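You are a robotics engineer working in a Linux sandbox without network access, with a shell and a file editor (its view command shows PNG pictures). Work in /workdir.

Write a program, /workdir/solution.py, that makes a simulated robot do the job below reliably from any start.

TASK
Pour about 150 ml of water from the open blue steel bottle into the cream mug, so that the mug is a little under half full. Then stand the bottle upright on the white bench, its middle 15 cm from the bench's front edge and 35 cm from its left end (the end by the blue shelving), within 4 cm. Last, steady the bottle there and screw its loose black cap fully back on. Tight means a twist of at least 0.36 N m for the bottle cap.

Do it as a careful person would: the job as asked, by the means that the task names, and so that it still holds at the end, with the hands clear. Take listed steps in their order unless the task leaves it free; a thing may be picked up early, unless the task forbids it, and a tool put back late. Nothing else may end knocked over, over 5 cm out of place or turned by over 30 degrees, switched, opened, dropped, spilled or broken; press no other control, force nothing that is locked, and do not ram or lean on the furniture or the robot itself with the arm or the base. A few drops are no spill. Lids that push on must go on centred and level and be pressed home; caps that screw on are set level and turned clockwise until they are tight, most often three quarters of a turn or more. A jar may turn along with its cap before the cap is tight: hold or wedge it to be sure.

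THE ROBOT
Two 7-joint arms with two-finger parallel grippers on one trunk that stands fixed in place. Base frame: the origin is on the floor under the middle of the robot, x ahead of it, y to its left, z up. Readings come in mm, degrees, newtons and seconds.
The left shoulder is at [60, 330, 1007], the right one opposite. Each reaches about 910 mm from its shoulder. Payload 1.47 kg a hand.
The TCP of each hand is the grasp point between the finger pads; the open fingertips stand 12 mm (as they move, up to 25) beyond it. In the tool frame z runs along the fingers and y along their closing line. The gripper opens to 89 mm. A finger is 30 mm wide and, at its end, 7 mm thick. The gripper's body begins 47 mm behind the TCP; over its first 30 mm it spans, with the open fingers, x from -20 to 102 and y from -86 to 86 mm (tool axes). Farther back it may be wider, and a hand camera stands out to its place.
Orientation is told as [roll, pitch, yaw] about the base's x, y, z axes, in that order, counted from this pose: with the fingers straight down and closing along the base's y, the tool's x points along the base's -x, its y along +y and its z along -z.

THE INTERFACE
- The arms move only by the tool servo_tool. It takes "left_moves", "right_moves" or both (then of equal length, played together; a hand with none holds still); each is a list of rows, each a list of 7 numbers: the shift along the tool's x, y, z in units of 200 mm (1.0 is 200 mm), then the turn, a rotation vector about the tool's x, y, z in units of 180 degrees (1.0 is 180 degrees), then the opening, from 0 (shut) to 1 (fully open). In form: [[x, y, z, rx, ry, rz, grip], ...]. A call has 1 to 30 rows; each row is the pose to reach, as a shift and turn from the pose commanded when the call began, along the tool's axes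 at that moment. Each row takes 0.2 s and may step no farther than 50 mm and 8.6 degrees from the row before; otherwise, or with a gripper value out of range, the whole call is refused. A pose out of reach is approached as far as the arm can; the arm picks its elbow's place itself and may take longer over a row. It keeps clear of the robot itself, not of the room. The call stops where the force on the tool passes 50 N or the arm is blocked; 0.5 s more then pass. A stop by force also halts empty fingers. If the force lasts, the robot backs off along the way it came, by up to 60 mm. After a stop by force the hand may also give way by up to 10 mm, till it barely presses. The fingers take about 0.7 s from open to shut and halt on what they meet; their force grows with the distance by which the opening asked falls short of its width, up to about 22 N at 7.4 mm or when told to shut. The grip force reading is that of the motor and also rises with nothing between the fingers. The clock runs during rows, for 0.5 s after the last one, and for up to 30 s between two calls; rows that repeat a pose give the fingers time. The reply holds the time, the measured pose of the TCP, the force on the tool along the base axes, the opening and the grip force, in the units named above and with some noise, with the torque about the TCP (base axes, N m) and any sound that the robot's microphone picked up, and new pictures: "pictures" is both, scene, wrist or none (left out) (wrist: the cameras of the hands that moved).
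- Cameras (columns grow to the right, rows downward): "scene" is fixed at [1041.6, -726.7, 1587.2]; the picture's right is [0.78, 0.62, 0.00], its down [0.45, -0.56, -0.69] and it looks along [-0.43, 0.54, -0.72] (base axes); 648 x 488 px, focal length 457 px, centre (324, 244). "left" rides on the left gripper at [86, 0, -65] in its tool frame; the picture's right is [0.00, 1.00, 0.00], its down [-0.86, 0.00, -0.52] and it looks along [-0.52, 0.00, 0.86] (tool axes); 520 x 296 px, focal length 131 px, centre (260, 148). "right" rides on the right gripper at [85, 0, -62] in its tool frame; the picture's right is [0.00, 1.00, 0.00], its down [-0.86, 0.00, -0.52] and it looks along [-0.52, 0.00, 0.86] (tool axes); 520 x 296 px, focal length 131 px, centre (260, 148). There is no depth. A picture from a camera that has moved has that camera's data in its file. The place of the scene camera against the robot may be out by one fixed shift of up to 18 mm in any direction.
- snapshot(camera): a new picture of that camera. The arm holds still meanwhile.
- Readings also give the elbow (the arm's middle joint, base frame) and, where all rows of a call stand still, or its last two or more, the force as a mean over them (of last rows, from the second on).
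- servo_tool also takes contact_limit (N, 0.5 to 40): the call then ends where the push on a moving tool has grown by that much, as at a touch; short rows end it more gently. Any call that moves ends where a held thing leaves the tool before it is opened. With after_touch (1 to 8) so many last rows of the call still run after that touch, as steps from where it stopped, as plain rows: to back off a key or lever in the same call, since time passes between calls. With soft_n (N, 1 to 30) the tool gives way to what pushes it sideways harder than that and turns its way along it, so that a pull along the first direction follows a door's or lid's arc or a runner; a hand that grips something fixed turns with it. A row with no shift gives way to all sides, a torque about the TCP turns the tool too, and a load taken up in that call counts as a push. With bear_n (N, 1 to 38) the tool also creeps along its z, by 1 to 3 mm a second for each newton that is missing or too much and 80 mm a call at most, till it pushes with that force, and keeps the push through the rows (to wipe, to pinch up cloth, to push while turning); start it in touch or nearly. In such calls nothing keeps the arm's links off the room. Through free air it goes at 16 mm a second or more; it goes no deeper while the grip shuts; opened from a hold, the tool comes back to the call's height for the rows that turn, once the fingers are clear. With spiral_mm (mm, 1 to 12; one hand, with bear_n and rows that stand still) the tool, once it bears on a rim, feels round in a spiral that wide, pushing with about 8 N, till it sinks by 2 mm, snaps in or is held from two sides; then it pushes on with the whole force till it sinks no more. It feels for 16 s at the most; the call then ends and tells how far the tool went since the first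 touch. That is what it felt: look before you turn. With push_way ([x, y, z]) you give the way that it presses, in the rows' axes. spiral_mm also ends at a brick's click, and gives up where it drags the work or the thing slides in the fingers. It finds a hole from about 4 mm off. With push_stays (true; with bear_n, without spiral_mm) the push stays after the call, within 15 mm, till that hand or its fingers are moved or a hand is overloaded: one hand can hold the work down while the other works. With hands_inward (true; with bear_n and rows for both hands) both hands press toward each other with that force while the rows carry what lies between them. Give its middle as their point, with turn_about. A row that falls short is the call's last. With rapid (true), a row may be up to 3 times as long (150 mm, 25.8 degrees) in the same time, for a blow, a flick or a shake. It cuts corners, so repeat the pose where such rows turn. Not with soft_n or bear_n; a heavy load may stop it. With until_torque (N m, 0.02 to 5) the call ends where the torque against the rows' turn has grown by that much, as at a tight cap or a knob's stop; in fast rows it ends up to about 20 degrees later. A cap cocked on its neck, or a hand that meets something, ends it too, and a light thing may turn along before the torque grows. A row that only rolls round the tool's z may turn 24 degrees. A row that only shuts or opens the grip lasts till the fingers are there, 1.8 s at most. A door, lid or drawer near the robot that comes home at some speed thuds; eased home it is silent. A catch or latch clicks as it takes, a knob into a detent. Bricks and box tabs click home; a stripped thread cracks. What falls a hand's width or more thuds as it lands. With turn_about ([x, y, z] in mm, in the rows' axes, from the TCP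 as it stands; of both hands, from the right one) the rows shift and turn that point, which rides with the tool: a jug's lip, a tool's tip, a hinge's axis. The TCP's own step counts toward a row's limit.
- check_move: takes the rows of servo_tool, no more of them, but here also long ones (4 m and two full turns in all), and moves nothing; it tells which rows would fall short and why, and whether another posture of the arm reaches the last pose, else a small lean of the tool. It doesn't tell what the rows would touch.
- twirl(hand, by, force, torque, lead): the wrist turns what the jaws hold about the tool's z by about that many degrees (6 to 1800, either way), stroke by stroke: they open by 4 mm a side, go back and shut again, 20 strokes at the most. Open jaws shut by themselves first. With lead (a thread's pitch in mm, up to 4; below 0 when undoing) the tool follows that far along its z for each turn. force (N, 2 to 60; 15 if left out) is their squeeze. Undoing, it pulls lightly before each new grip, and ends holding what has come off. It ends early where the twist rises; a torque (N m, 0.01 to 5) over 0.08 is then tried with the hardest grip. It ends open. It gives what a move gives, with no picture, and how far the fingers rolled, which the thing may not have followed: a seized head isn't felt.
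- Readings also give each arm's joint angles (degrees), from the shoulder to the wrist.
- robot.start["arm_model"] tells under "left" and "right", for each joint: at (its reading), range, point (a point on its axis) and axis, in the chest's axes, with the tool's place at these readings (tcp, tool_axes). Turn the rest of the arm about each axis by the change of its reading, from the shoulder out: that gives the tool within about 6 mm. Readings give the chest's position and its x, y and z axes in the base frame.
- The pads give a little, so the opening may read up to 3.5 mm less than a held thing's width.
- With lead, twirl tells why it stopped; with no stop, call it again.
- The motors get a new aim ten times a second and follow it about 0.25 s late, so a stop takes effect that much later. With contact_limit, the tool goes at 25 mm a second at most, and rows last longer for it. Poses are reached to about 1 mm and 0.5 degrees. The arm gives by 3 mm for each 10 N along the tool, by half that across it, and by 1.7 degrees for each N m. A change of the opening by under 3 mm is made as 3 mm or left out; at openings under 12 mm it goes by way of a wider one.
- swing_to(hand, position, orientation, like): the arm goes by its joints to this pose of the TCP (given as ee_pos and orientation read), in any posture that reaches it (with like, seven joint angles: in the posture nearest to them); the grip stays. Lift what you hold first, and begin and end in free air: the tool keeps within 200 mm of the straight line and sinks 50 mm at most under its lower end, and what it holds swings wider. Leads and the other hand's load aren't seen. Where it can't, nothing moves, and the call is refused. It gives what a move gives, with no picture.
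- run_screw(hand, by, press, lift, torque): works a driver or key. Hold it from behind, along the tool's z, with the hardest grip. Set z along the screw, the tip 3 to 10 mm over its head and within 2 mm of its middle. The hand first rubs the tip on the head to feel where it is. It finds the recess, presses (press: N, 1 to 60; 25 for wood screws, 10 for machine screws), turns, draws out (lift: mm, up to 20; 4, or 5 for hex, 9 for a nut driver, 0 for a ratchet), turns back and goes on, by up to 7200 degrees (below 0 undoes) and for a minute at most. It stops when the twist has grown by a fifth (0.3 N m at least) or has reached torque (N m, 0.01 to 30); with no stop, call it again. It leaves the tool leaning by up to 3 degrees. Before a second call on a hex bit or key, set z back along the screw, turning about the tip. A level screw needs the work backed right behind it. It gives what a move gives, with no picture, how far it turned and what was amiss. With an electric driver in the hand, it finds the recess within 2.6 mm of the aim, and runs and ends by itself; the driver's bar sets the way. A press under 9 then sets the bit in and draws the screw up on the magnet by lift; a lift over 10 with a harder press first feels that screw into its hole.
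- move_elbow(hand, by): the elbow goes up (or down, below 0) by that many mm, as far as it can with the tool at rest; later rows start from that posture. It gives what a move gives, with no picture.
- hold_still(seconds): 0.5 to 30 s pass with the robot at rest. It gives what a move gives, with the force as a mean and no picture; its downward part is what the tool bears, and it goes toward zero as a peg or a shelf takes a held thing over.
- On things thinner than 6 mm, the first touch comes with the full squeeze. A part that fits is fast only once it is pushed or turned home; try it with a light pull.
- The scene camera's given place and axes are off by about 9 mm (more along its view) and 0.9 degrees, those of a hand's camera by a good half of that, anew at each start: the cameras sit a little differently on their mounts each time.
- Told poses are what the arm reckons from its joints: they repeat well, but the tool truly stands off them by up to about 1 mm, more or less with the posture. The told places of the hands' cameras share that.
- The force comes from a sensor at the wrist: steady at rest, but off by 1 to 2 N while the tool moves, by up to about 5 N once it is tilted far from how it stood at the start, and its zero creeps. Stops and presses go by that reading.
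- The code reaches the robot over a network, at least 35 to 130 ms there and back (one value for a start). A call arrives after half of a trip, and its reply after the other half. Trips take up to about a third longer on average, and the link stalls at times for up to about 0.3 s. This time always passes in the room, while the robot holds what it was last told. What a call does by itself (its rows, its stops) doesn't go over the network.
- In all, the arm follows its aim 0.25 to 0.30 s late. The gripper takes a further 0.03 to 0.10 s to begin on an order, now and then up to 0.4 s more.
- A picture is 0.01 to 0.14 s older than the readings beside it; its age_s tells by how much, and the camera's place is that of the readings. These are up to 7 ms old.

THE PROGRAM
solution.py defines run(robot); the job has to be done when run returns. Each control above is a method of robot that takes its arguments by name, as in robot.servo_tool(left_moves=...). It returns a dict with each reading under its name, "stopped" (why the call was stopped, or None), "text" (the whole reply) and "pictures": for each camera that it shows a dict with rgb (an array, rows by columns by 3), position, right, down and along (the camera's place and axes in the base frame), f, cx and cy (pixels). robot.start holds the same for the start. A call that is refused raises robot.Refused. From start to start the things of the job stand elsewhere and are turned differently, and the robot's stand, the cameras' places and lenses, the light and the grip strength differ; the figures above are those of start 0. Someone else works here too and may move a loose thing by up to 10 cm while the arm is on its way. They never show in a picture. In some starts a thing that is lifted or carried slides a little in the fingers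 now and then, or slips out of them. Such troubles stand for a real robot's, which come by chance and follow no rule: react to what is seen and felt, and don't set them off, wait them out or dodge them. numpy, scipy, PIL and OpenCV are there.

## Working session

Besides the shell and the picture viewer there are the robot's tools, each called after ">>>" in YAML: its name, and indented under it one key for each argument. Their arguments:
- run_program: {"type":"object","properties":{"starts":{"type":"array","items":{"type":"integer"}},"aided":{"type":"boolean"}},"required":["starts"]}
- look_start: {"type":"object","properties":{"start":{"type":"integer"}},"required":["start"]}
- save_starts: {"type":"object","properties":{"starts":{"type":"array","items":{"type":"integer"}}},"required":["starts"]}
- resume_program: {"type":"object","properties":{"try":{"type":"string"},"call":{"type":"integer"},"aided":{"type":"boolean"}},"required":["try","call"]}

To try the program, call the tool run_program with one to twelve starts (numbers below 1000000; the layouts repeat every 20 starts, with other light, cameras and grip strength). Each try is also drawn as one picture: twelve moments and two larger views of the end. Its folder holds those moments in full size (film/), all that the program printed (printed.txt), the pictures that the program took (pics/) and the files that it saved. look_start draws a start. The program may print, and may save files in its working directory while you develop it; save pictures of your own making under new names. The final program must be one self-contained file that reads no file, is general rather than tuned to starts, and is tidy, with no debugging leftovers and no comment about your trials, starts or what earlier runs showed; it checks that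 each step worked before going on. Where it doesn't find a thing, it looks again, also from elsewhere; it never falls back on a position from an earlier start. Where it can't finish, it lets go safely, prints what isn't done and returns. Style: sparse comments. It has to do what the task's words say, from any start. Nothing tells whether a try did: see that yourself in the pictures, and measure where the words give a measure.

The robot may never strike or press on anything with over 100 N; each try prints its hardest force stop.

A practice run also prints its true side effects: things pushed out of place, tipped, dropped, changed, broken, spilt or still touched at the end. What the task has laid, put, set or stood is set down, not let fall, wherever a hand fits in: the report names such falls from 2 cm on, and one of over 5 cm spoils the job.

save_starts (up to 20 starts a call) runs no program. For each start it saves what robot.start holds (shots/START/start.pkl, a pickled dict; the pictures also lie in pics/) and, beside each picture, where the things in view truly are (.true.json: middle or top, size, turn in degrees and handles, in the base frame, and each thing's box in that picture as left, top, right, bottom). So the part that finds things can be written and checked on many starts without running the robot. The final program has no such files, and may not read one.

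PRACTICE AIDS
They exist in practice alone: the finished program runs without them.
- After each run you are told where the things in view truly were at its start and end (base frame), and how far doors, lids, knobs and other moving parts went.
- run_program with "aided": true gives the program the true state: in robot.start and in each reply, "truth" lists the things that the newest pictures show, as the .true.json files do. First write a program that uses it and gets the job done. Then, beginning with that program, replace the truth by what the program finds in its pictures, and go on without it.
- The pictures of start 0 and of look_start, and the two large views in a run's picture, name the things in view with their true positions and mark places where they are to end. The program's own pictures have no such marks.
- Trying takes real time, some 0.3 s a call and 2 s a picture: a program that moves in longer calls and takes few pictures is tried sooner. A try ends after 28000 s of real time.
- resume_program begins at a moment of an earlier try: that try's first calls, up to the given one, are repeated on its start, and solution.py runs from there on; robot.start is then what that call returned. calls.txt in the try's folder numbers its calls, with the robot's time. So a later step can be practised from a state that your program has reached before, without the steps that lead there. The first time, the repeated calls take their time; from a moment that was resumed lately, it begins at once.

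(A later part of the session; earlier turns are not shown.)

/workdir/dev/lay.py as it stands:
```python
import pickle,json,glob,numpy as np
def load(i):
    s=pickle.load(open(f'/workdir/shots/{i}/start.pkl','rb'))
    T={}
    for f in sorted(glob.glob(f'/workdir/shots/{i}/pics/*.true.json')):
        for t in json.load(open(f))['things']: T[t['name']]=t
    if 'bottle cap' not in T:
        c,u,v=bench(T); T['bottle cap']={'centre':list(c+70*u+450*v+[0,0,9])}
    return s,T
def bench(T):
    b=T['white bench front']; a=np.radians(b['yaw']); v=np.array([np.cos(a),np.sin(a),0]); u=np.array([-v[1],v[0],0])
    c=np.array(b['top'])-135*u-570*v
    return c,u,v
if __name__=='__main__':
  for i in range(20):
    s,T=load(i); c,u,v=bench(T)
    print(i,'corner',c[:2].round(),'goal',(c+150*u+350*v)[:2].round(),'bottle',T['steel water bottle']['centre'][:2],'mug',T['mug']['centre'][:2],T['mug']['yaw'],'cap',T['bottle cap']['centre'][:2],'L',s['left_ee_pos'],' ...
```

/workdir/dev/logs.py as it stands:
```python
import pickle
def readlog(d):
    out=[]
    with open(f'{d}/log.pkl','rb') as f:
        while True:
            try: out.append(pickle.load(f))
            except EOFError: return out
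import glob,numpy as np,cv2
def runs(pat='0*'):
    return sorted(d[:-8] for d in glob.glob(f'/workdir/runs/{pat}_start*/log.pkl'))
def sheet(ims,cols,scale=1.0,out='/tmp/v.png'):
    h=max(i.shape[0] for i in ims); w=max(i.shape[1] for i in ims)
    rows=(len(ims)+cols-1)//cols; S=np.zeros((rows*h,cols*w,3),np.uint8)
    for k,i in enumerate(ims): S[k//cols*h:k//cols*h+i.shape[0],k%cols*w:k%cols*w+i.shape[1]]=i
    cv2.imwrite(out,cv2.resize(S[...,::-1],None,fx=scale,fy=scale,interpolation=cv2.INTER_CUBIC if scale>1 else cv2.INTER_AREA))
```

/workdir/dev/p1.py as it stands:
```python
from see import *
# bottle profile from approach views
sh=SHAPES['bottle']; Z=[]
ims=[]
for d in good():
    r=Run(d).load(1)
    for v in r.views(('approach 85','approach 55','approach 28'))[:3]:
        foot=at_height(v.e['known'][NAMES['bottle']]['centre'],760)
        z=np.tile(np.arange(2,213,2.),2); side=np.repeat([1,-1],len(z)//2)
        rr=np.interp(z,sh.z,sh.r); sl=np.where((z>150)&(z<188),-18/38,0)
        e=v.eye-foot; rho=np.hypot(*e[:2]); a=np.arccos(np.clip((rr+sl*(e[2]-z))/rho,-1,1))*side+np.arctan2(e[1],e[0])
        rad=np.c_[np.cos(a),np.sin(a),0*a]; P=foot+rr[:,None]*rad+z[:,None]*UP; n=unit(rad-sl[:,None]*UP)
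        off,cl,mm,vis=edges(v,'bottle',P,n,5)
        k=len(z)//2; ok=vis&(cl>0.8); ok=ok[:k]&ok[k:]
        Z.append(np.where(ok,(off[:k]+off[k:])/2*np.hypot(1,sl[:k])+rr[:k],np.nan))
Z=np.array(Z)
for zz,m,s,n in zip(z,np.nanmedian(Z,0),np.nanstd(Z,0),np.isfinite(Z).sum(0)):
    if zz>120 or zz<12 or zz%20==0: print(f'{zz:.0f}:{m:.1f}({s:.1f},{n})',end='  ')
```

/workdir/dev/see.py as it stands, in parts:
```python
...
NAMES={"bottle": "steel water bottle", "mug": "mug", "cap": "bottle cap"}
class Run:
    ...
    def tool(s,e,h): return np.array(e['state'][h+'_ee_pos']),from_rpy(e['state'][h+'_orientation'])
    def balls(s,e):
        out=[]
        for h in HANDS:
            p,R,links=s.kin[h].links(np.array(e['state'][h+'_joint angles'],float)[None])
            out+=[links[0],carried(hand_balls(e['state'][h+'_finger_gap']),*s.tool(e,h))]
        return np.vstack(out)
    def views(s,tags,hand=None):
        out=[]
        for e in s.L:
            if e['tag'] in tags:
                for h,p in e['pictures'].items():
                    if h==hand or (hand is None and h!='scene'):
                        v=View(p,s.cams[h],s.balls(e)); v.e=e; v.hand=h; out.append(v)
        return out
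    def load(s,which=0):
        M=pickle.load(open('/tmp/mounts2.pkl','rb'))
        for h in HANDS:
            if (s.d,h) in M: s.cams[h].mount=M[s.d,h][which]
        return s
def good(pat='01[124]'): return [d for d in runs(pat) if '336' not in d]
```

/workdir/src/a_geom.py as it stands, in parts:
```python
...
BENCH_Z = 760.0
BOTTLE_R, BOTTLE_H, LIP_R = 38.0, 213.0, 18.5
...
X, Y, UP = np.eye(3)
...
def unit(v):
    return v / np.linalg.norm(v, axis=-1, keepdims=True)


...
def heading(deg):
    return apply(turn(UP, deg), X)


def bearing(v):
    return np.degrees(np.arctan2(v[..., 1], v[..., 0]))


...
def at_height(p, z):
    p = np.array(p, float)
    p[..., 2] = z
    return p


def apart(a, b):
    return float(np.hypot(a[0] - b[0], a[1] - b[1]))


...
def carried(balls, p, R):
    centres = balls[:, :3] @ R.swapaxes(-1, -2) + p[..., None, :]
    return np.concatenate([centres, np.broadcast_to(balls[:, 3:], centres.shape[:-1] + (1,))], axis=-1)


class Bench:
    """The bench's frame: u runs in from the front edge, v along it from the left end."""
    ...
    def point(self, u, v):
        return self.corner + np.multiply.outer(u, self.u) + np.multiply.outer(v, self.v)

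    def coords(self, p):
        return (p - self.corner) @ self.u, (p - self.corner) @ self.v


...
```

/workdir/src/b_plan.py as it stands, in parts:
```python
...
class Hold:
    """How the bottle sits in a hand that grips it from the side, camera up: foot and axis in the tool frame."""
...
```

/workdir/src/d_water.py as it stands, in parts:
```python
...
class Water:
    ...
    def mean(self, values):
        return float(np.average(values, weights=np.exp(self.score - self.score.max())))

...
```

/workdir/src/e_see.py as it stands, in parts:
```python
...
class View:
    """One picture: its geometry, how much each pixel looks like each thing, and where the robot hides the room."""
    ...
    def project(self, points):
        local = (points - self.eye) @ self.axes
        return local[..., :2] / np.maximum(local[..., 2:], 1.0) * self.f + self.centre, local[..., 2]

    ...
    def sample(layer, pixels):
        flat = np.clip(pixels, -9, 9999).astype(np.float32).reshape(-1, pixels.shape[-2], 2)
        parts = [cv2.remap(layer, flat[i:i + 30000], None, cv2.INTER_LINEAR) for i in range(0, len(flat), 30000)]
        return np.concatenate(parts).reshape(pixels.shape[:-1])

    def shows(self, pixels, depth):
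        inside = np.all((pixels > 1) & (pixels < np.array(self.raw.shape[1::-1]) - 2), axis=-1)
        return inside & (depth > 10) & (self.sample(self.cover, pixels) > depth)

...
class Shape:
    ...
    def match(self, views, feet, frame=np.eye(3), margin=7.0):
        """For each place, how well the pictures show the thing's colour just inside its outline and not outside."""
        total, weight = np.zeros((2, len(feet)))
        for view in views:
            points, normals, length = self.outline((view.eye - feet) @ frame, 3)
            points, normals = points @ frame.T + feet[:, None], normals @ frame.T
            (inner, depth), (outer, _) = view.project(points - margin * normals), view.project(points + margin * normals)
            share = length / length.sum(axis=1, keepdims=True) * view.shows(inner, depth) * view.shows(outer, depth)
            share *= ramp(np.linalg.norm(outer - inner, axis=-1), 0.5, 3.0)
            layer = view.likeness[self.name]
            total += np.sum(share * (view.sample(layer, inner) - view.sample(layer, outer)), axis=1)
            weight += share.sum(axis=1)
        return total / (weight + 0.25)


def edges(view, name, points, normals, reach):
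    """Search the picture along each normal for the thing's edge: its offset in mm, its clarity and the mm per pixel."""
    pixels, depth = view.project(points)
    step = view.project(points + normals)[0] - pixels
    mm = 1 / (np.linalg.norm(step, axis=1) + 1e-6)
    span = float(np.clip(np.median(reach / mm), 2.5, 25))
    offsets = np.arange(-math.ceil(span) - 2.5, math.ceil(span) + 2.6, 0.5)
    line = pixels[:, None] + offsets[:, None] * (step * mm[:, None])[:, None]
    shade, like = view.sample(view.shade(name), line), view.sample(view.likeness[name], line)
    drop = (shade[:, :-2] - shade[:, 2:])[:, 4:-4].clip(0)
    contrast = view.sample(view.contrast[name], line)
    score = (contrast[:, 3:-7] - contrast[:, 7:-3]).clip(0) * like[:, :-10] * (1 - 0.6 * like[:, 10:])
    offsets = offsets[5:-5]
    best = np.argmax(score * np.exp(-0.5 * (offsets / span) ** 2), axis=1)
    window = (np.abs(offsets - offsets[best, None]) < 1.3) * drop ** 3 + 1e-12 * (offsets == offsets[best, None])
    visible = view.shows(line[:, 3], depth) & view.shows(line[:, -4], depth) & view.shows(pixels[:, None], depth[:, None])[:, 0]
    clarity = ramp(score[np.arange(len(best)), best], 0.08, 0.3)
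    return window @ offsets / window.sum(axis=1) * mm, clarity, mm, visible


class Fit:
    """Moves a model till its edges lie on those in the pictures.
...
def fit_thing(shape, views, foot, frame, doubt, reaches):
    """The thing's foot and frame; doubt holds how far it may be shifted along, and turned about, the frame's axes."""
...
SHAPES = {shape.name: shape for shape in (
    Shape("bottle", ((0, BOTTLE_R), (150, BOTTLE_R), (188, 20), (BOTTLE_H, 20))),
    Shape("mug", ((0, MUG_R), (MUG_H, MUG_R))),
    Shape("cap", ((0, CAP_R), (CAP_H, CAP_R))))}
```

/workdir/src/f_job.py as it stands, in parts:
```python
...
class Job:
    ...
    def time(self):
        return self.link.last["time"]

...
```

```bash
cd /workdir/src; python3 - <<'E'
s=open('/workdir/src/e_see.py').read()
s=s.replace('''    window = (np.abs(offsets - offsets[best, None]) < 1.3) * drop ** 3 + 1e-12 * (offsets == offsets[best, None])
''','''    found = offsets[best]
    for _ in range(3):
        window = np.exp(-0.5 * (offsets - found[:, None]) ** 2) * (drop ** 2 + 1e-9)
        found = window @ offsets / window.sum(axis=1)
''').replace("return window @ offsets / window.sum(axis=1) * mm, clarity","return found * mm, clarity")
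open('/workdir/src/e_see.py','w').write(s)
E
cd ../dev; python3 p1.py
```

```text
2:36.0(0.4,19)  4:36.1(0.3,20)  6:36.2(0.3,22)  8:36.2(0.3,25)  10:36.3(0.3,25)  20:36.4(0.4,29)  40:36.8(0.3,38)  60:37.1(0.2,48)  80:37.2(0.4,53)  100:37.3(0.4,70)  120:37.4(0.4,70)  122:37.4(0.4,70)  124:37.4(0.4,71)  126:37.3(0.4,71)  128:37.4(0.4,70)  130:37.4(0.5,71)  132:37.3(0.5,71)  134:37.3(0.5,71)  136:37.3(0.5,71)  138:37.3(0.5,71)  140:37.4(0.5,71)  142:37.4(0.5,68)  144:37.3(0.6,71)  146:37.3(0.5,71)  148:37.3(0.5,69)  150:37.3(0.5,67)  152:37.8(0.6,62)  154:37.4(0.6,59)  156:36.7(0.5,55)  158:36.0(0.6,57)  160:35.1(0.6,57)  162:34.0(0.6,54)  164:33.0(0.6,50)  166:32.1(0.6,49)  168:31.1(0.8,52)  170:30.1(0.6,50)  172:29.1(0.7,49)  174:28.0(0.7,52)  176:26.9(0.6,54)  178:26.0(0.6,55)  180:24.9(0.6,57)  182:23.8(0.6,59)  184:22.8(0.5,64)  186:21.8(0.5,64)  188:20.9(0.4,67)  190:20.2(0.5,66)  192:19.8(0.4,45)  194:19.7(0.8,14)  196:19.5(0.3,62)  198:19.5(0.3,74)  200:19.5(0.3,74)  202:19.5(0.3,72)  204:19.6(0.4,72)  206:19.6(0.3,70)  208:19.5(0.3,73)  210:19.6(0.3,74)  212:19.5(0.3,71)  
```

```bash
cd /workdir/src; python3 - <<'E'
s=open('/workdir/src/e_see.py').read()
s=s.replace('''((0, BOTTLE_R), (150, BOTTLE_R), (188, 20), (BOTTLE_H, 20))''','''((0, 36.5), (155, 37.5), (190.5, 19.6), (BOTTLE_H, 19.6))''')
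s+='''

def find_bench(views):
    """The bench's front left corner and heading, from where its white top ends."""
    cell, cells = 10.0, 300
    plane = at_height(np.insert((np.mgrid[:cells, :cells].T - cells / 2) * cell, 2, 0, axis=2), BENCH_Z)
    total, weight = np.zeros((2, cells, cells), np.float32)
    for view in views:
        pixels, depth = view.project(plane)
        share = view.shows(pixels, depth) * (400 / np.linalg.norm(plane - view.eye, axis=2)) ** 3
        total += share * (view.sample(view.likeness["bench"], pixels) - 0.5)
        weight += share
    white = total / (weight + 0.05)

    def whiteness(bench, u, v):
        return View.sample(white, bench.point(u[:, None], v[None])[..., :2] / cell + cells / 2)

    def rise(profile):
        steps = np.convolve(profile, np.repeat((1.0, -1.0), 6), "valid")
        return steps.max(), steps.argmax() + 5.5

    out, along = np.arange(100.0, 1000.0, cell), np.arange(-1200.0, 1200.0, cell)
    fronts = [(*rise(whiteness(Bench(np.zeros(3), yaw), out, along).sum(axis=1)), yaw) for yaw in range(-90, 91)]
    _, front, yaw = max(fronts)
    front, square = out[0] + cell * front, Bench(np.zeros(3), float(yaw))
    _, end = rise(whiteness(square, front + np.arange(20.0, 300.0, cell), along).sum(axis=0))
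    corner = square.point(front, along[0] + cell * end)

    def placed(x):
        return Bench(corner + x[0] * square.u + x[1] * square.v, yaw + x[2])

    def model(x, view):
        bench = placed(x)
        u, v = np.r_[np.zeros(90), np.arange(20.0, 470.0, 10.0)], np.r_[np.arange(20.0, 920.0, 10.0), np.zeros(45)]
        normals = -np.where((u == 0)[:, None], bench.u, bench.v)
        turned = np.radians(np.cross(bench.point(u, v) - bench.corner, normals)[:, 2])
        return bench.point(u, v), normals, np.full(len(u), 10.0), np.c_[normals @ square.u, normals @ square.v, turned]

    fit = Fit("bench", views, model, (30, 30, 3), (25, 12, 8))
    return placed(fit.x), fit


def find_thing(shape, views, bench, near=None):
    """The best place for a thing that stands on the bench's front strip, or near a known place."""
    if near is None:
        feet = bench.point(*np.meshgrid(np.arange(10.0, 390.0, 10.0), np.arange(10.0, 1250.0, 10.0))).reshape(-1, 3)
    else:
        feet = near + np.insert(np.mgrid[-140:141:7, -140:141:7].T.reshape(-1, 2), 2, 0, axis=1)
        feet = feet[np.min(bench.coords(feet), axis=0) > 0]
    scores = shape.match(views, feet)
    fit = fit_thing(shape, views, feet[scores.argmax()], np.eye(3), (15, 15, 0.5, 0.05, 0.05), (12, 6, 4))
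    fit.score = float(shape.match(views, fit.foot[None], margin=5.0)[0])
    far=np.linalg.norm(feet-fit.foot,axis=1)>45
    fit.second=scores[far].max(); fit.first=scores.max()
    return fit
'''
open('/workdir/src/e_see.py','w').write(s)
E
cd ../dev; cat > p2.py <<'E'
from see import *
for d in good():
    r=Run(d).load(0); K=r.L[11]['known']
    V=r.views(('tour',)); t0=time.time()
    b,f=find_bench(V); c,u,v=lay.bench(K); t1=time.time()
    print(r.name,'bench',(b.corner-c)[:2],round(b.yaw-bearing(u),2),f'{f.support:.2f} {t1-t0:.1f}s',end=' | ')
    for n in SHAPES:
        f=find_thing(SHAPES[n],V,b)
        print(n,(f.foot-K[NAMES[n]]['centre'])[:2].round(1),f'{f.support:.2f} {f.score:.2f} {f.second:.2f}',end=' | ')
    print(f'{time.time()-t1:.1f}s')
E
python3 p2.py
```

```text
011_start0 bench [1.55 2.73] -0.04 0.99 0.2s | bottle [1.1 0.5] 0.69 0.52 0.11 | mug [-15.9   4.1] 0.72 0.70 0.25 | cap [0.5 0.6] 0.99 0.95 0.48 | 1.0s
011_start1 bench [ 2.72 -0.98] -0.19 0.99 0.2s | bottle [ 0.2 -0.9] 0.71 0.52 0.11 | mug [-17.5  -0.7] 0.75 0.70 0.19 | cap [-0.1 -0.9] 1.00 0.95 0.48 | 0.9s
012_start10 bench [2.51 0.15] -0.12 1.00 0.2s | bottle [ 0.9 -0.6] 0.77 0.59 0.19 | mug [18.4 -5.4] 0.68 0.67 0.25 | cap [ 0.6 -0. ] 1.00 0.96 0.52 | 0.9s
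012_start11 bench [-0.16  2.25] 0.04 1.00 0.1s | bottle [0.8 0.6] 0.80 0.64 0.17 | mug [  1.7 -18.4] 0.57 0.63 0.20 | cap [-0.4  0.7] 1.00 0.87 0.48 | 0.9s
012_start12 bench [1.64 1.94] -0.05 0.97 0.1s | bottle [ 1.4 -0. ] 0.82 0.64 0.16 | mug [ -9.6 -15.7] 0.57 0.74 0.25 | cap [ 0.8 -0.5] 0.99 0.88 0.47 | 0.9s
012_start13 bench [ 2.82 -1.87] -0.25 0.94 0.1s | bottle [-1.  -1.3] 0.83 0.67 0.16 | mug [-19.8   0. ] 0.69 0.75 0.19 | cap [-0.3 -1.3] 1.00 0.91 0.48 | 0.9s
012_start2 bench [3.08 0.95] -0.15 0.99 0.2s | bottle [2.2 0.9] 0.84 0.59 0.13 | mug [-14.2   9. ] 0.64 0.64 0.21 | cap [1.5 0.8] 1.00 0.90 0.49 | 0.9s
012_start3 bench [0.25 2.68] -0.03 1.00 0.2s | bottle [1.3 0.5] 0.78 0.56 0.15 | mug [-13.   11.2] 0.65 0.68 0.21 | cap [-0.2  1. ] 1.00 0.88 0.46 | 0.9s
012_start4 bench [0.71 4.58] -0.04 0.99 0.2s | bottle [ 3.9 -0.3] 0.93 0.74 0.20 | mug [  4.9 -19.9] 0.63 0.69 0.21 | cap [1.  0.9] 0.98 0.74 0.52 | 0.9s
012_start5 bench [1.57 0.64] -0.13 0.98 0.1s | bottle [-0.  -0.6] 0.95 0.78 0.22 | mug [-15.2 -10.5] 0.56 0.59 0.25 | cap [-0.7 -0.7] 1.00 0.92 0.48 | 0.9s
012_start6 bench [0.43 2.37] 0.01 0.99 0.2s | bottle [ 0.3 -0.5] 0.70 0.57 0.17 | mug [  0.7 -17.9] 0.57 0.58 0.25 | cap [-0.3 -0. ] 1.00 0.91 0.49 | 0.9s
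012_start7 bench [ 1.6  -1.04] -0.18 0.97 0.2s | bottle [-0.7 -1.3] 0.88 0.73 0.16 | mug [ -4.5 -17.1] 0.66 0.65 0.21 | cap [-0.9 -0.8] 1.00 0.95 0.58 | 0.9s
012_start8 bench [1.79 3.91] -0.13 0.98 0.2s | bottle [ 0.7 -0.2] 0.70 0.42 0.14 | mug [16.   8.4] 0.59 0.64 0.24 | cap [ 0.6 -0.2] 0.92 0.79 0.45 | 0.9s
012_start9 bench [1.65 2.51] -0.09 1.00 0.1s | bottle [0.4 0.5] 0.89 0.76 0.24 | mug [15.5  7.5] 0.73 0.70 0.24 | cap [-0.3  0.4] 1.00 0.97 0.51 | 0.9s
014_start112 bench [1.43 1.17] -0.03 0.98 0.2s | bottle [-1.   0.2] 0.90 0.70 0.17 | mug [ -8.3 -18.2] 0.61 0.72 0.23 | cap [-0.4 -0.7] 1.00 0.91 0.45 | 0.9s
014_start14 bench [3.46 3.92] -0.18 0.95 0.2s | bottle [1.1 1. ] 0.79 0.63 0.15 | mug [-14.1  -9.2] 0.73 0.76 0.16 | cap [1.  0.6] 0.96 0.86 0.41 | 0.9s
014_start15 bench [1.8  3.22] -0.14 0.90 0.2s | bottle [-0.3 -0.4] 0.66 0.42 0.15 | mug [  0.4 -19.9] 0.67 0.71 0.26 | cap [ 0.3 -0. ] 1.00 0.94 0.46 | 0.9s
014_start16 bench [1.89 0.04] -0.08 0.96 0.1s | bottle [-0.6 -0. ] 0.82 0.69 0.24 | mug [14.   3.3] 0.85 0.79 0.18 | cap [0.5 0.3] 1.00 0.93 0.43 | 1.0s
014_start17 bench [1.51 1.61] -0.06 0.99 0.2s | bottle [1.2 1.1] 0.91 0.73 0.13 | mug [-14.7  -8.7] 0.67 0.73 0.14 | cap [0.1 0.4] 1.00 0.93 0.45 | 1.0s
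014_start18 bench [1.74 0.29] -0.24 0.98 0.2s | bottle [-0.9 -0.8] 0.86 0.67 0.11 | mug [-18.9  -0. ] 0.50 0.46 0.20 | cap [-0.9 -0.4] 1.00 0.95 0.59 | 1.0s
014_start19 bench [1.99 1.87] -0.17 0.99 0.2s | bottle [0.5 0.8] 0.63 0.51 0.16 | mug [ 7.2 12.8] 0.71 0.78 0.30 | cap [-0.3  0.6] 1.00 0.94 0.48 | 1.0s
014_start23 bench [ 1.67 -0.34] -0.09 1.00 0.2s | bottle [ 0.7 -0.5] 0.77 0.49 0.15 | mug [-14.4  11.1] 0.67 0.66 0.21 | cap [-0.  -0.5] 1.00 0.91 0.56 | 1.0s
014_start230 bench [-0.07  0.76] 0.04 0.95 0.2s | bottle [0.7 0.3] 0.78 0.57 0.14 | mug [18.7 -3.9] 0.64 0.64 0.26 | cap [-0.4  0.3] 1.00 0.93 0.49 | 0.9s
014_start45 bench [0.96 0.88] -0.1 0.99 0.2s | bottle [0.3 0.7] 0.96 0.78 0.25 | mug [-15.9  -8. ] 0.62 0.63 0.24 | cap [-0.9  0.8] 1.00 0.93 0.54 | 0.9s
014_start67 bench [0.84 1.03] 0.01 0.97 0.1s | bottle [ 0.7 -0.2] 0.87 0.74 0.15 | mug [ -3.6 -15.6] 0.69 0.70 0.21 | cap [0.1 0.5] 1.00 0.95 0.51 | 0.9s
```

```bash
cd /workdir/dev; cat >> see.py <<'E'
def true_foot(e,n):
    t=e['known'][NAMES[n]]; c=np.array(t['centre'],float)
    if n=='mug': c=c-19*heading(t['yaw'])
    return at_height(c,760)
def true_bench(r):
    c,u,v=lay.bench(r.L[11]['known']); return Bench(c,float(bearing(u)))
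E
cat > p3.py <<'E'
from see import *
import collections
S=collections.defaultdict(list)
for d in good():
    r=Run(d).load(int(sys.argv[1])); b=true_bench(r)
    for n,tags in (('bottle',('hover','approach 85','approach 55','approach 28','approach 0','stood','neck','done')),('cap',('cap 265','cap 130','cap 65','cap 26')),('mug',('hover','approach 85','held','tilted'))):
        cnt=collections.Counter()
        for v in r.views(tags):
            t=true_foot(v.e,n); tag=v.e['tag']; cnt[tag]+=1
            if n=='mug' and tag in('held','tilted'): tag+=str(min(cnt[tag],4))
            if n=='cap': t=b.point(70.,450.) if apart(t,b.point(70.,450.))<1.5 else t
            if n=='mug':
                bt=v.e['known'][NAMES['bottle']]
                p,R=r.tool(v.e,v.hand)
                if tag[:4] in('held','tilt'): v.balls=np.vstack([v.balls,carried(Hold((-118,0,0)).balls[-6:],p,R)]); v.aim()
            try: f=find_thing(SHAPES[n],[v],b,t+(3,-2,0))
            except Exception as ex: S[n,tag].append([np.nan]*8); continue
            p,R=r.tool(v.e,v.hand); e=f.foot-t
            ax=R[:,2] if abs(R[2,2])<0.5 else R[:,0]; ax=unit(at_height(ax,0))
            S[n,tag].append([e@ax,e@np.cross(UP,ax),f.support,f.seen,f.score,f.second,f.doubt[:2].max(),np.linalg.norm(e)])
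for k,a in S.items():
    a=np.array(a); ok=a[:,7]<12
    print(f'{k[0]:6} {k[1]:12} n={len(a)} ok={ok.sum()} mean',a[ok,:2].mean(0),'sd',a[ok,:2].std(0),'max %.1f'%a[ok,7].max(initial=0),'min supp,seen,score',a[ok,2:5].min(0,initial=9),'med',np.median(a[ok,2:5],0),'max 2nd,doubt',a[ok,5:7].max(0,initial=0))
    if (~ok).any(): print('      bad',*a[~ok][:6,2:])
E
python3 p3.py 0 2>&1 | grep -v Warn
```

```text
  return _methods._mean(a, axis=axis, dtype=dtype,
  ret = ret.dtype.type(ret / rcount)
bottle hover        n=46 ok=46 mean [0.53 0.37] sd [1.65 0.86] max 5.1 min supp,seen,score [0.66 0.48 0.39] med [0.8  0.63 0.56] max 2nd,doubt [0.29 1.26]
bottle approach 85  n=46 ok=14 mean [0.74 0.59] sd [0.72 0.77] max 2.5 min supp,seen,score [0.88 1.   0.62] med [0.97 1.   0.77] max 2nd,doubt [0.4  0.44]
      bad [nan nan nan nan nan nan] [nan nan nan nan nan nan] [nan nan nan nan nan nan] [nan nan nan nan nan nan] [nan nan nan nan nan nan] [nan nan nan nan nan nan]
bottle approach 55  n=46 ok=7 mean [-0.    0.56] sd [0.57 0.5 ] max 2.1 min supp,seen,score [0.85 0.9  0.7 ] med [0.86 0.93 0.71] max 2nd,doubt [0.39 0.49]
      bad [nan nan nan nan nan nan] [nan nan nan nan nan nan] [nan nan nan nan nan nan] [nan nan nan nan nan nan] [nan nan nan nan nan nan] [nan nan nan nan nan nan]
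bottle approach 28  n=46 ok=5 mean [-0.53  0.51] sd [0.56 0.56] max 2.3 min supp,seen,score [0.79 0.75 0.64] med [0.82 0.77 0.66] max 2nd,doubt [0.43 0.4 ]
      bad [nan nan nan nan nan nan] [nan nan nan nan nan nan] [nan nan nan nan nan nan] [nan nan nan nan nan nan] [nan nan nan nan nan nan] [nan nan nan nan nan nan]
bottle approach 0   n=46 ok=2 mean [0.49 0.57] sd [0.74 0.73] max 1.8 min supp,seen,score [0.83 0.38 0.48] med [0.85 0.46 0.53] max 2nd,doubt [0.39 0.38]
      bad [nan nan nan nan nan nan] [nan nan nan nan nan nan] [nan nan nan nan nan nan] [nan nan nan nan nan nan] [nan nan nan nan nan nan] [nan nan nan nan nan nan]
bottle stood        n=25 ok=6 mean [0.54 1.04] sd [0.74 0.78] max 2.5 min supp,seen,score [0.92 1.   0.73] med [0.97 1.   0.76] max 2nd,doubt [0.43 0.44]
      bad [nan nan nan nan nan nan] [nan nan nan nan nan nan] [nan nan nan nan nan nan] [nan nan nan nan nan nan] [nan nan nan nan nan nan] [nan nan nan nan nan nan]
bottle neck         n=21 ok=21 mean [-0.61  0.69] sd [1.26 1.14] max 3.4 min supp,seen,score [0.48 0.65 0.43] med [0.55 0.88 0.5 ] max 2nd,doubt [0.43 0.64]
bottle done         n=21 ok=1 mean [ 1.   -0.52] sd [0. 0.] max 1.3 min supp,seen,score [0.8  1.   0.68] med [0.8  1.   0.68] max 2nd,doubt [0.36 0.44]
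      bad [nan nan nan nan nan nan] [nan nan nan nan nan nan] [nan nan nan nan nan nan] [nan nan nan nan nan nan] [nan nan nan nan nan nan] [nan nan nan nan nan nan]
cap    cap 265      n=25 ok=25 mean [0.02 0.53] sd [0.92 0.94] max 3.0 min supp,seen,score [1.   1.   0.67] med [1.  1.  0.8] max 2nd,doubt [0.42 0.92]
cap    cap 130      n=25 ok=25 mean [-0.33  0.68] sd [0.89 0.99] max 2.8 min supp,seen,score [0.99 1.   0.62] med [1.   1.   0.79] max 2nd,doubt [0.54 0.64]
cap    cap 65       n=25 ok=25 mean [-0.64  0.72] sd [0.97 1.07] max 3.5 min supp,seen,score [0.97 1.   0.5 ] med [1.   1.   0.65] max 2nd,doubt [0.49 0.55]
cap    cap 26       n=25 ok=18 mean [-1.32  0.69] sd [1.16 1.01] max 4.4 min supp,seen,score [0.65 0.97 0.23] med [0.91 0.99 0.48] max 2nd,doubt [0.41 0.63]
      bad [ 0.13  0.93  0.29  0.34  1.26 35.4 ] [ 0.11  0.93  0.26  0.34  0.75 35.9 ] [ 0.13  0.95  0.24  0.31  0.87 33.81] [  0.31   0.5    0.44   0.4    2.33 146.82] [ 0.13  0.93  0.33  0.34  0.94 32.27] [ 0.12  0.93  0.28  0.25  1.1  33.78]
mug    hover        n=46 ok=25 mean [ 2.55 -0.02] sd [3.1  2.27] max 9.9 min supp,seen,score [0.   0.02 0.2 ] med [0.76 0.49 0.5 ] max 2nd,doubt [ 0.38 15.  ]
      bad [  0.     0.     0.     0.    15.   151.57] [ 0.81  0.11  0.25  0.16  3.22 27.44] [  0.     0.     0.     0.    15.   197.31] [  0.     0.     0.     0.    15.   197.31] [  0.     0.24   0.02   0.09  15.   151.27] [ 0.33  0.21  0.27  0.24  2.87 49.6 ]
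mug    approach 85  n=46 ok=23 mean [ 3.49 -2.6 ] sd [2.84 3.74] max 11.6 min supp,seen,score [0.   0.05 0.  ] med [0.64 0.78 0.68] max 2nd,doubt [ 0.44 15.  ]
      bad [  0.     0.09   0.     0.    15.   129.69] [  0.     0.     0.     0.    15.   197.31] [  0.     0.75   0.     0.    15.   193.93] [ 0.57  1.    0.7   0.4   1.83 12.71] [  0.     0.22   0.01   0.    15.   174.92] [ 0.32  0.21  0.01  0.39  2.58 95.57]
mug    held1        n=25 ok=12 mean [0.86 0.05] sd [2.35 2.86] max 7.0 min supp,seen,score [0.37 0.13 0.31] med [0.69 0.45 0.59] max 2nd,doubt [0.34 1.32]
      bad [  0.     0.78   0.     0.    15.   140.94] [  0.     0.     0.     0.    15.   197.31] [  0.     0.     0.     0.    15.   147.26] [  0.     0.     0.     0.    15.   167.06] [  0.     0.29   0.     0.    15.   124.04] [ 0.    0.3   0.11  0.13 15.   62.77]
mug    held2        n=25 ok=23 mean [-0.06  1.13] sd [2.59 1.87] max 7.4 min supp,seen,score [0.52 0.14 0.26] med [0.78 0.22 0.43] max 2nd,doubt [0.3  0.94]
      bad [ 0.15  0.17  0.33  0.27  1.87 22.38] [ 0.36  0.18  0.28  0.26  1.67 21.13]
mug    tilted1      n=25 ok=25 mean [0.38 0.83] sd [2.4  1.25] max 4.7 min supp,seen,score [0.15 0.26 0.33] med [0.51 0.42 0.49] max 2nd,doubt [0.41 0.99]
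mug    tilted2      n=25 ok=23 mean [0.18 0.71] sd [2.6  1.35] max 7.1 min supp,seen,score [0.33 0.2  0.29] med [0.61 0.34 0.51] max 2nd,doubt [0.4  0.98]
      bad [ 0.    0.18  0.31  0.4  15.   46.27] [ 0.1   0.36  0.    0.33  2.55 41.9 ]
mug    tilted3      n=25 ok=22 mean [-0.03  0.67] sd [2.87 1.14] max 9.4 min supp,seen,score [0.3  0.19 0.21] med [0.56 0.31 0.53] max 2nd,doubt [0.4  1.15]
      bad [ 0.14  0.22  0.33  0.32  1.37 31.28] [ 0.08  0.25  0.12  0.3  11.84 30.64] [ 0.11  0.39  0.31  0.29  1.39 32.6 ]
mug    held3        n=25 ok=24 mean [-0.12  0.76] sd [2.3  2.18] max 7.3 min supp,seen,score [0.2  0.14 0.26] med [0.75 0.22 0.41] max 2nd,doubt [0.31 1.59]
      bad [ 0.16  0.18  0.23  0.27  1.96 20.61]
mug    held4        n=25 ok=1 mean [-0.52  4.85] sd [0. 0.] max 4.9 min supp,seen,score [0.48 0.21 0.48] med [0.48 0.21 0.48] max 2nd,doubt [0.23 0.92]
      bad [  0.     0.     0.     0.    15.   151.57] [  0.     0.     0.     0.    15.   197.31] [  0.     0.     0.     0.    15.   197.31] [  0.     0.     0.     0.    15.   197.31] [  0.     0.     0.     0.    15.   147.26] [  0.     0.     0.     0.    15.   147.26]
```

```bash
cd /workdir/dev; cat > p4.py <<'E'
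from see import *
r=Run(good()[0]).load(0); b=true_bench(r)
for v in r.views(('approach 55',)):
    t=true_foot(v.e,'bottle'); f=find_thing(SHAPES['bottle'],[v],b,t+(3,-2,0))
E
python3 p4.py 2>&1 | tail
```

```text
  ret = ret.dtype.type(ret / rcount)
Traceback (most recent call last):
  File "/workdir/dev/p4.py", line 4, in <module>
    t=true_foot(v.e,'bottle'); f=find_thing(SHAPES['bottle'],[v],b,t+(3,-2,0))
                                 ~~~~~~~~~~^^^^^^^^^^^^^^^^^^^^^^^^^^^^^^^^^^^
  File "<string>", line 310, in find_thing
  File "<string>", line 251, in fit_thing
  File "<string>", line 222, in __init__
  File "<string>", line 193, in edges
ValueError: cannot convert float NaN to integer
```

```bash
cd /workdir/src; sed -i 's|share = length / length.sum(axis=1, keepdims=True) \* view.shows(inner, depth)|share = length / (length.sum(axis=1, keepdims=True) + 1) * view.shows(inner, depth)|' e_see.py; cd ../dev; python3 p3.py 0 2>&1 | grep -v Warn | grep -A1 ^bottle; cat > p5.py <<'E'
from see import *
ims=[]
for d in good()[1:12:4]:
    r=Run(d).load(0)
    for tag in ('tour','approach 28','held','cap 65','cap held','neck','capped','done'):
        v=r.views((tag,))[0]; im=v.raw.copy()
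        m=(v.cover<1e4).astype(np.uint8); c,_=cv2.findContours(m,cv2.RETR_LIST,cv2.CHAIN_APPROX_NONE); cv2.drawContours(im,c,-1,(255,0,0),1); ims.append(im)
sheet(ims,4,0.9)
E
python3 p5.py
```

```text
bottle hover        n=46 ok=46 mean [0.53 0.37] sd [1.65 0.86] max 5.1 min supp,seen,score [0.66 0.48 0.39] med [0.8  0.63 0.56] max 2nd,doubt [0.29 1.26]
bottle approach 85  n=46 ok=46 mean [0.74 0.42] sd [0.82 0.92] max 2.9 min supp,seen,score [0.88 0.86 0.62] med [0.96 1.   0.78] max 2nd,doubt [0.45 0.44]
bottle approach 55  n=46 ok=46 mean [-0.02  0.46] sd [0.87 1.01] max 3.5 min supp,seen,score [0.69 0.69 0.65] med [0.87 0.93 0.74] max 2nd,doubt [0.48 0.52]
bottle approach 28  n=46 ok=46 mean [-0.78  0.49] sd [0.91 0.99] max 3.8 min supp,seen,score [0.46 0.37 0.56] med [0.72 0.77 0.66] max 2nd,doubt [0.45 0.49]
bottle approach 0   n=46 ok=44 mean [-0.27  0.55] sd [0.99 1.08] max 3.6 min supp,seen,score [0.17 0.26 0.4 ] med [0.68 0.46 0.55] max 2nd,doubt [0.5  0.49]
      bad [ 0.22  0.38  0.25  0.28  0.28 29.41] [ 0.08  0.31  0.27  0.22  0.71 44.21]
bottle stood        n=25 ok=25 mean [0.79 1.04] sd [0.94 1.01] max 3.3 min supp,seen,score [0.91 1.   0.69] med [0.97 1.   0.77] max 2nd,doubt [0.43 0.44]
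bottle neck         n=21 ok=21 mean [-0.61  0.69] sd [1.26 1.14] max 3.4 min supp,seen,score [0.48 0.65 0.43] med [0.55 0.88 0.5 ] max 2nd,doubt [0.43 0.64]
bottle done         n=21 ok=21 mean [ 0.55 -0.16] sd [0.76 0.69] max 2.2 min supp,seen,score [0.8  0.86 0.67] med [0.84 0.99 0.71] max 2nd,doubt [0.45 0.52]
cap    cap 265      n=25 ok=25 mean [0.02 0.53] sd [0.92 0.94] max 3.0 min supp,seen,score [1.   1.   0.67] med [1.  1.  0.8] max 2nd,doubt [0.42 0.92]Traceback (most recent call last):
  File "/workdir/dev/p5.py", line 6, in <module>
    v=r.views((tag,))[0]; im=v.raw.copy()
      ~~~~~~~~~~~~~~~^^^
IndexError: list index out of range
```

View /tmp/v.png

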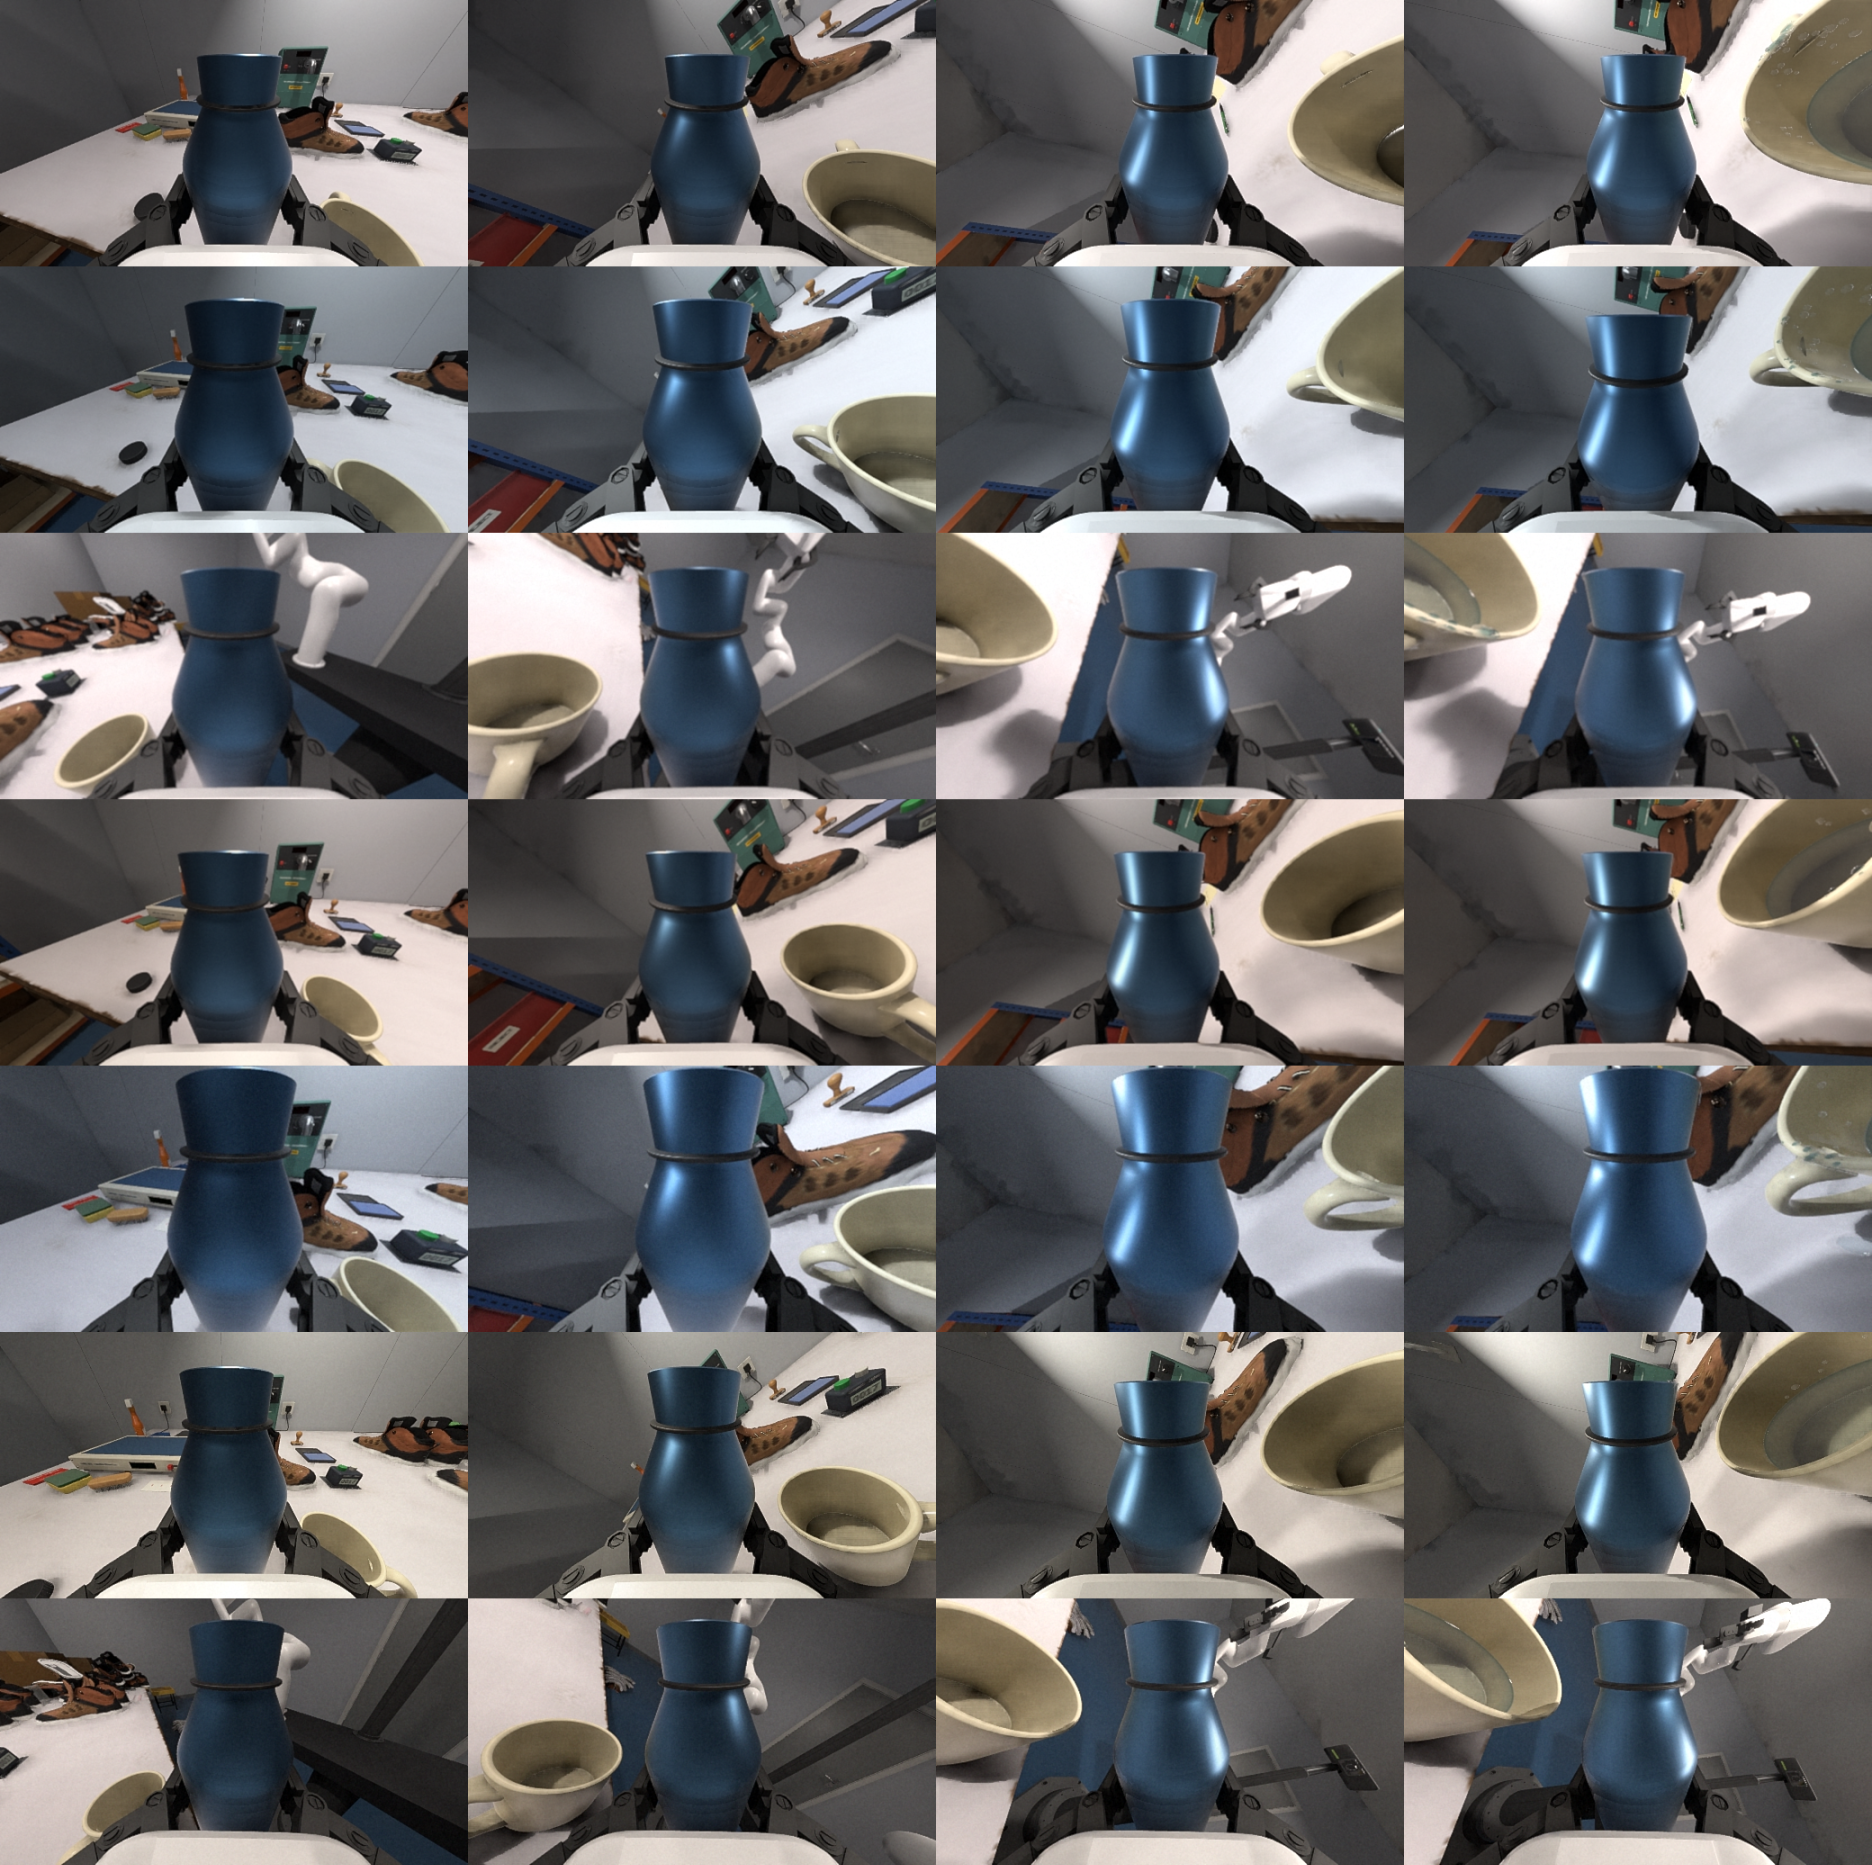

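```bash
cd /workdir/dev; sed -i 's/good()\[1:12:4\]/good("014")[1:6:3]/' p5.py; python3 p5.py
```

```text
(no output)
```

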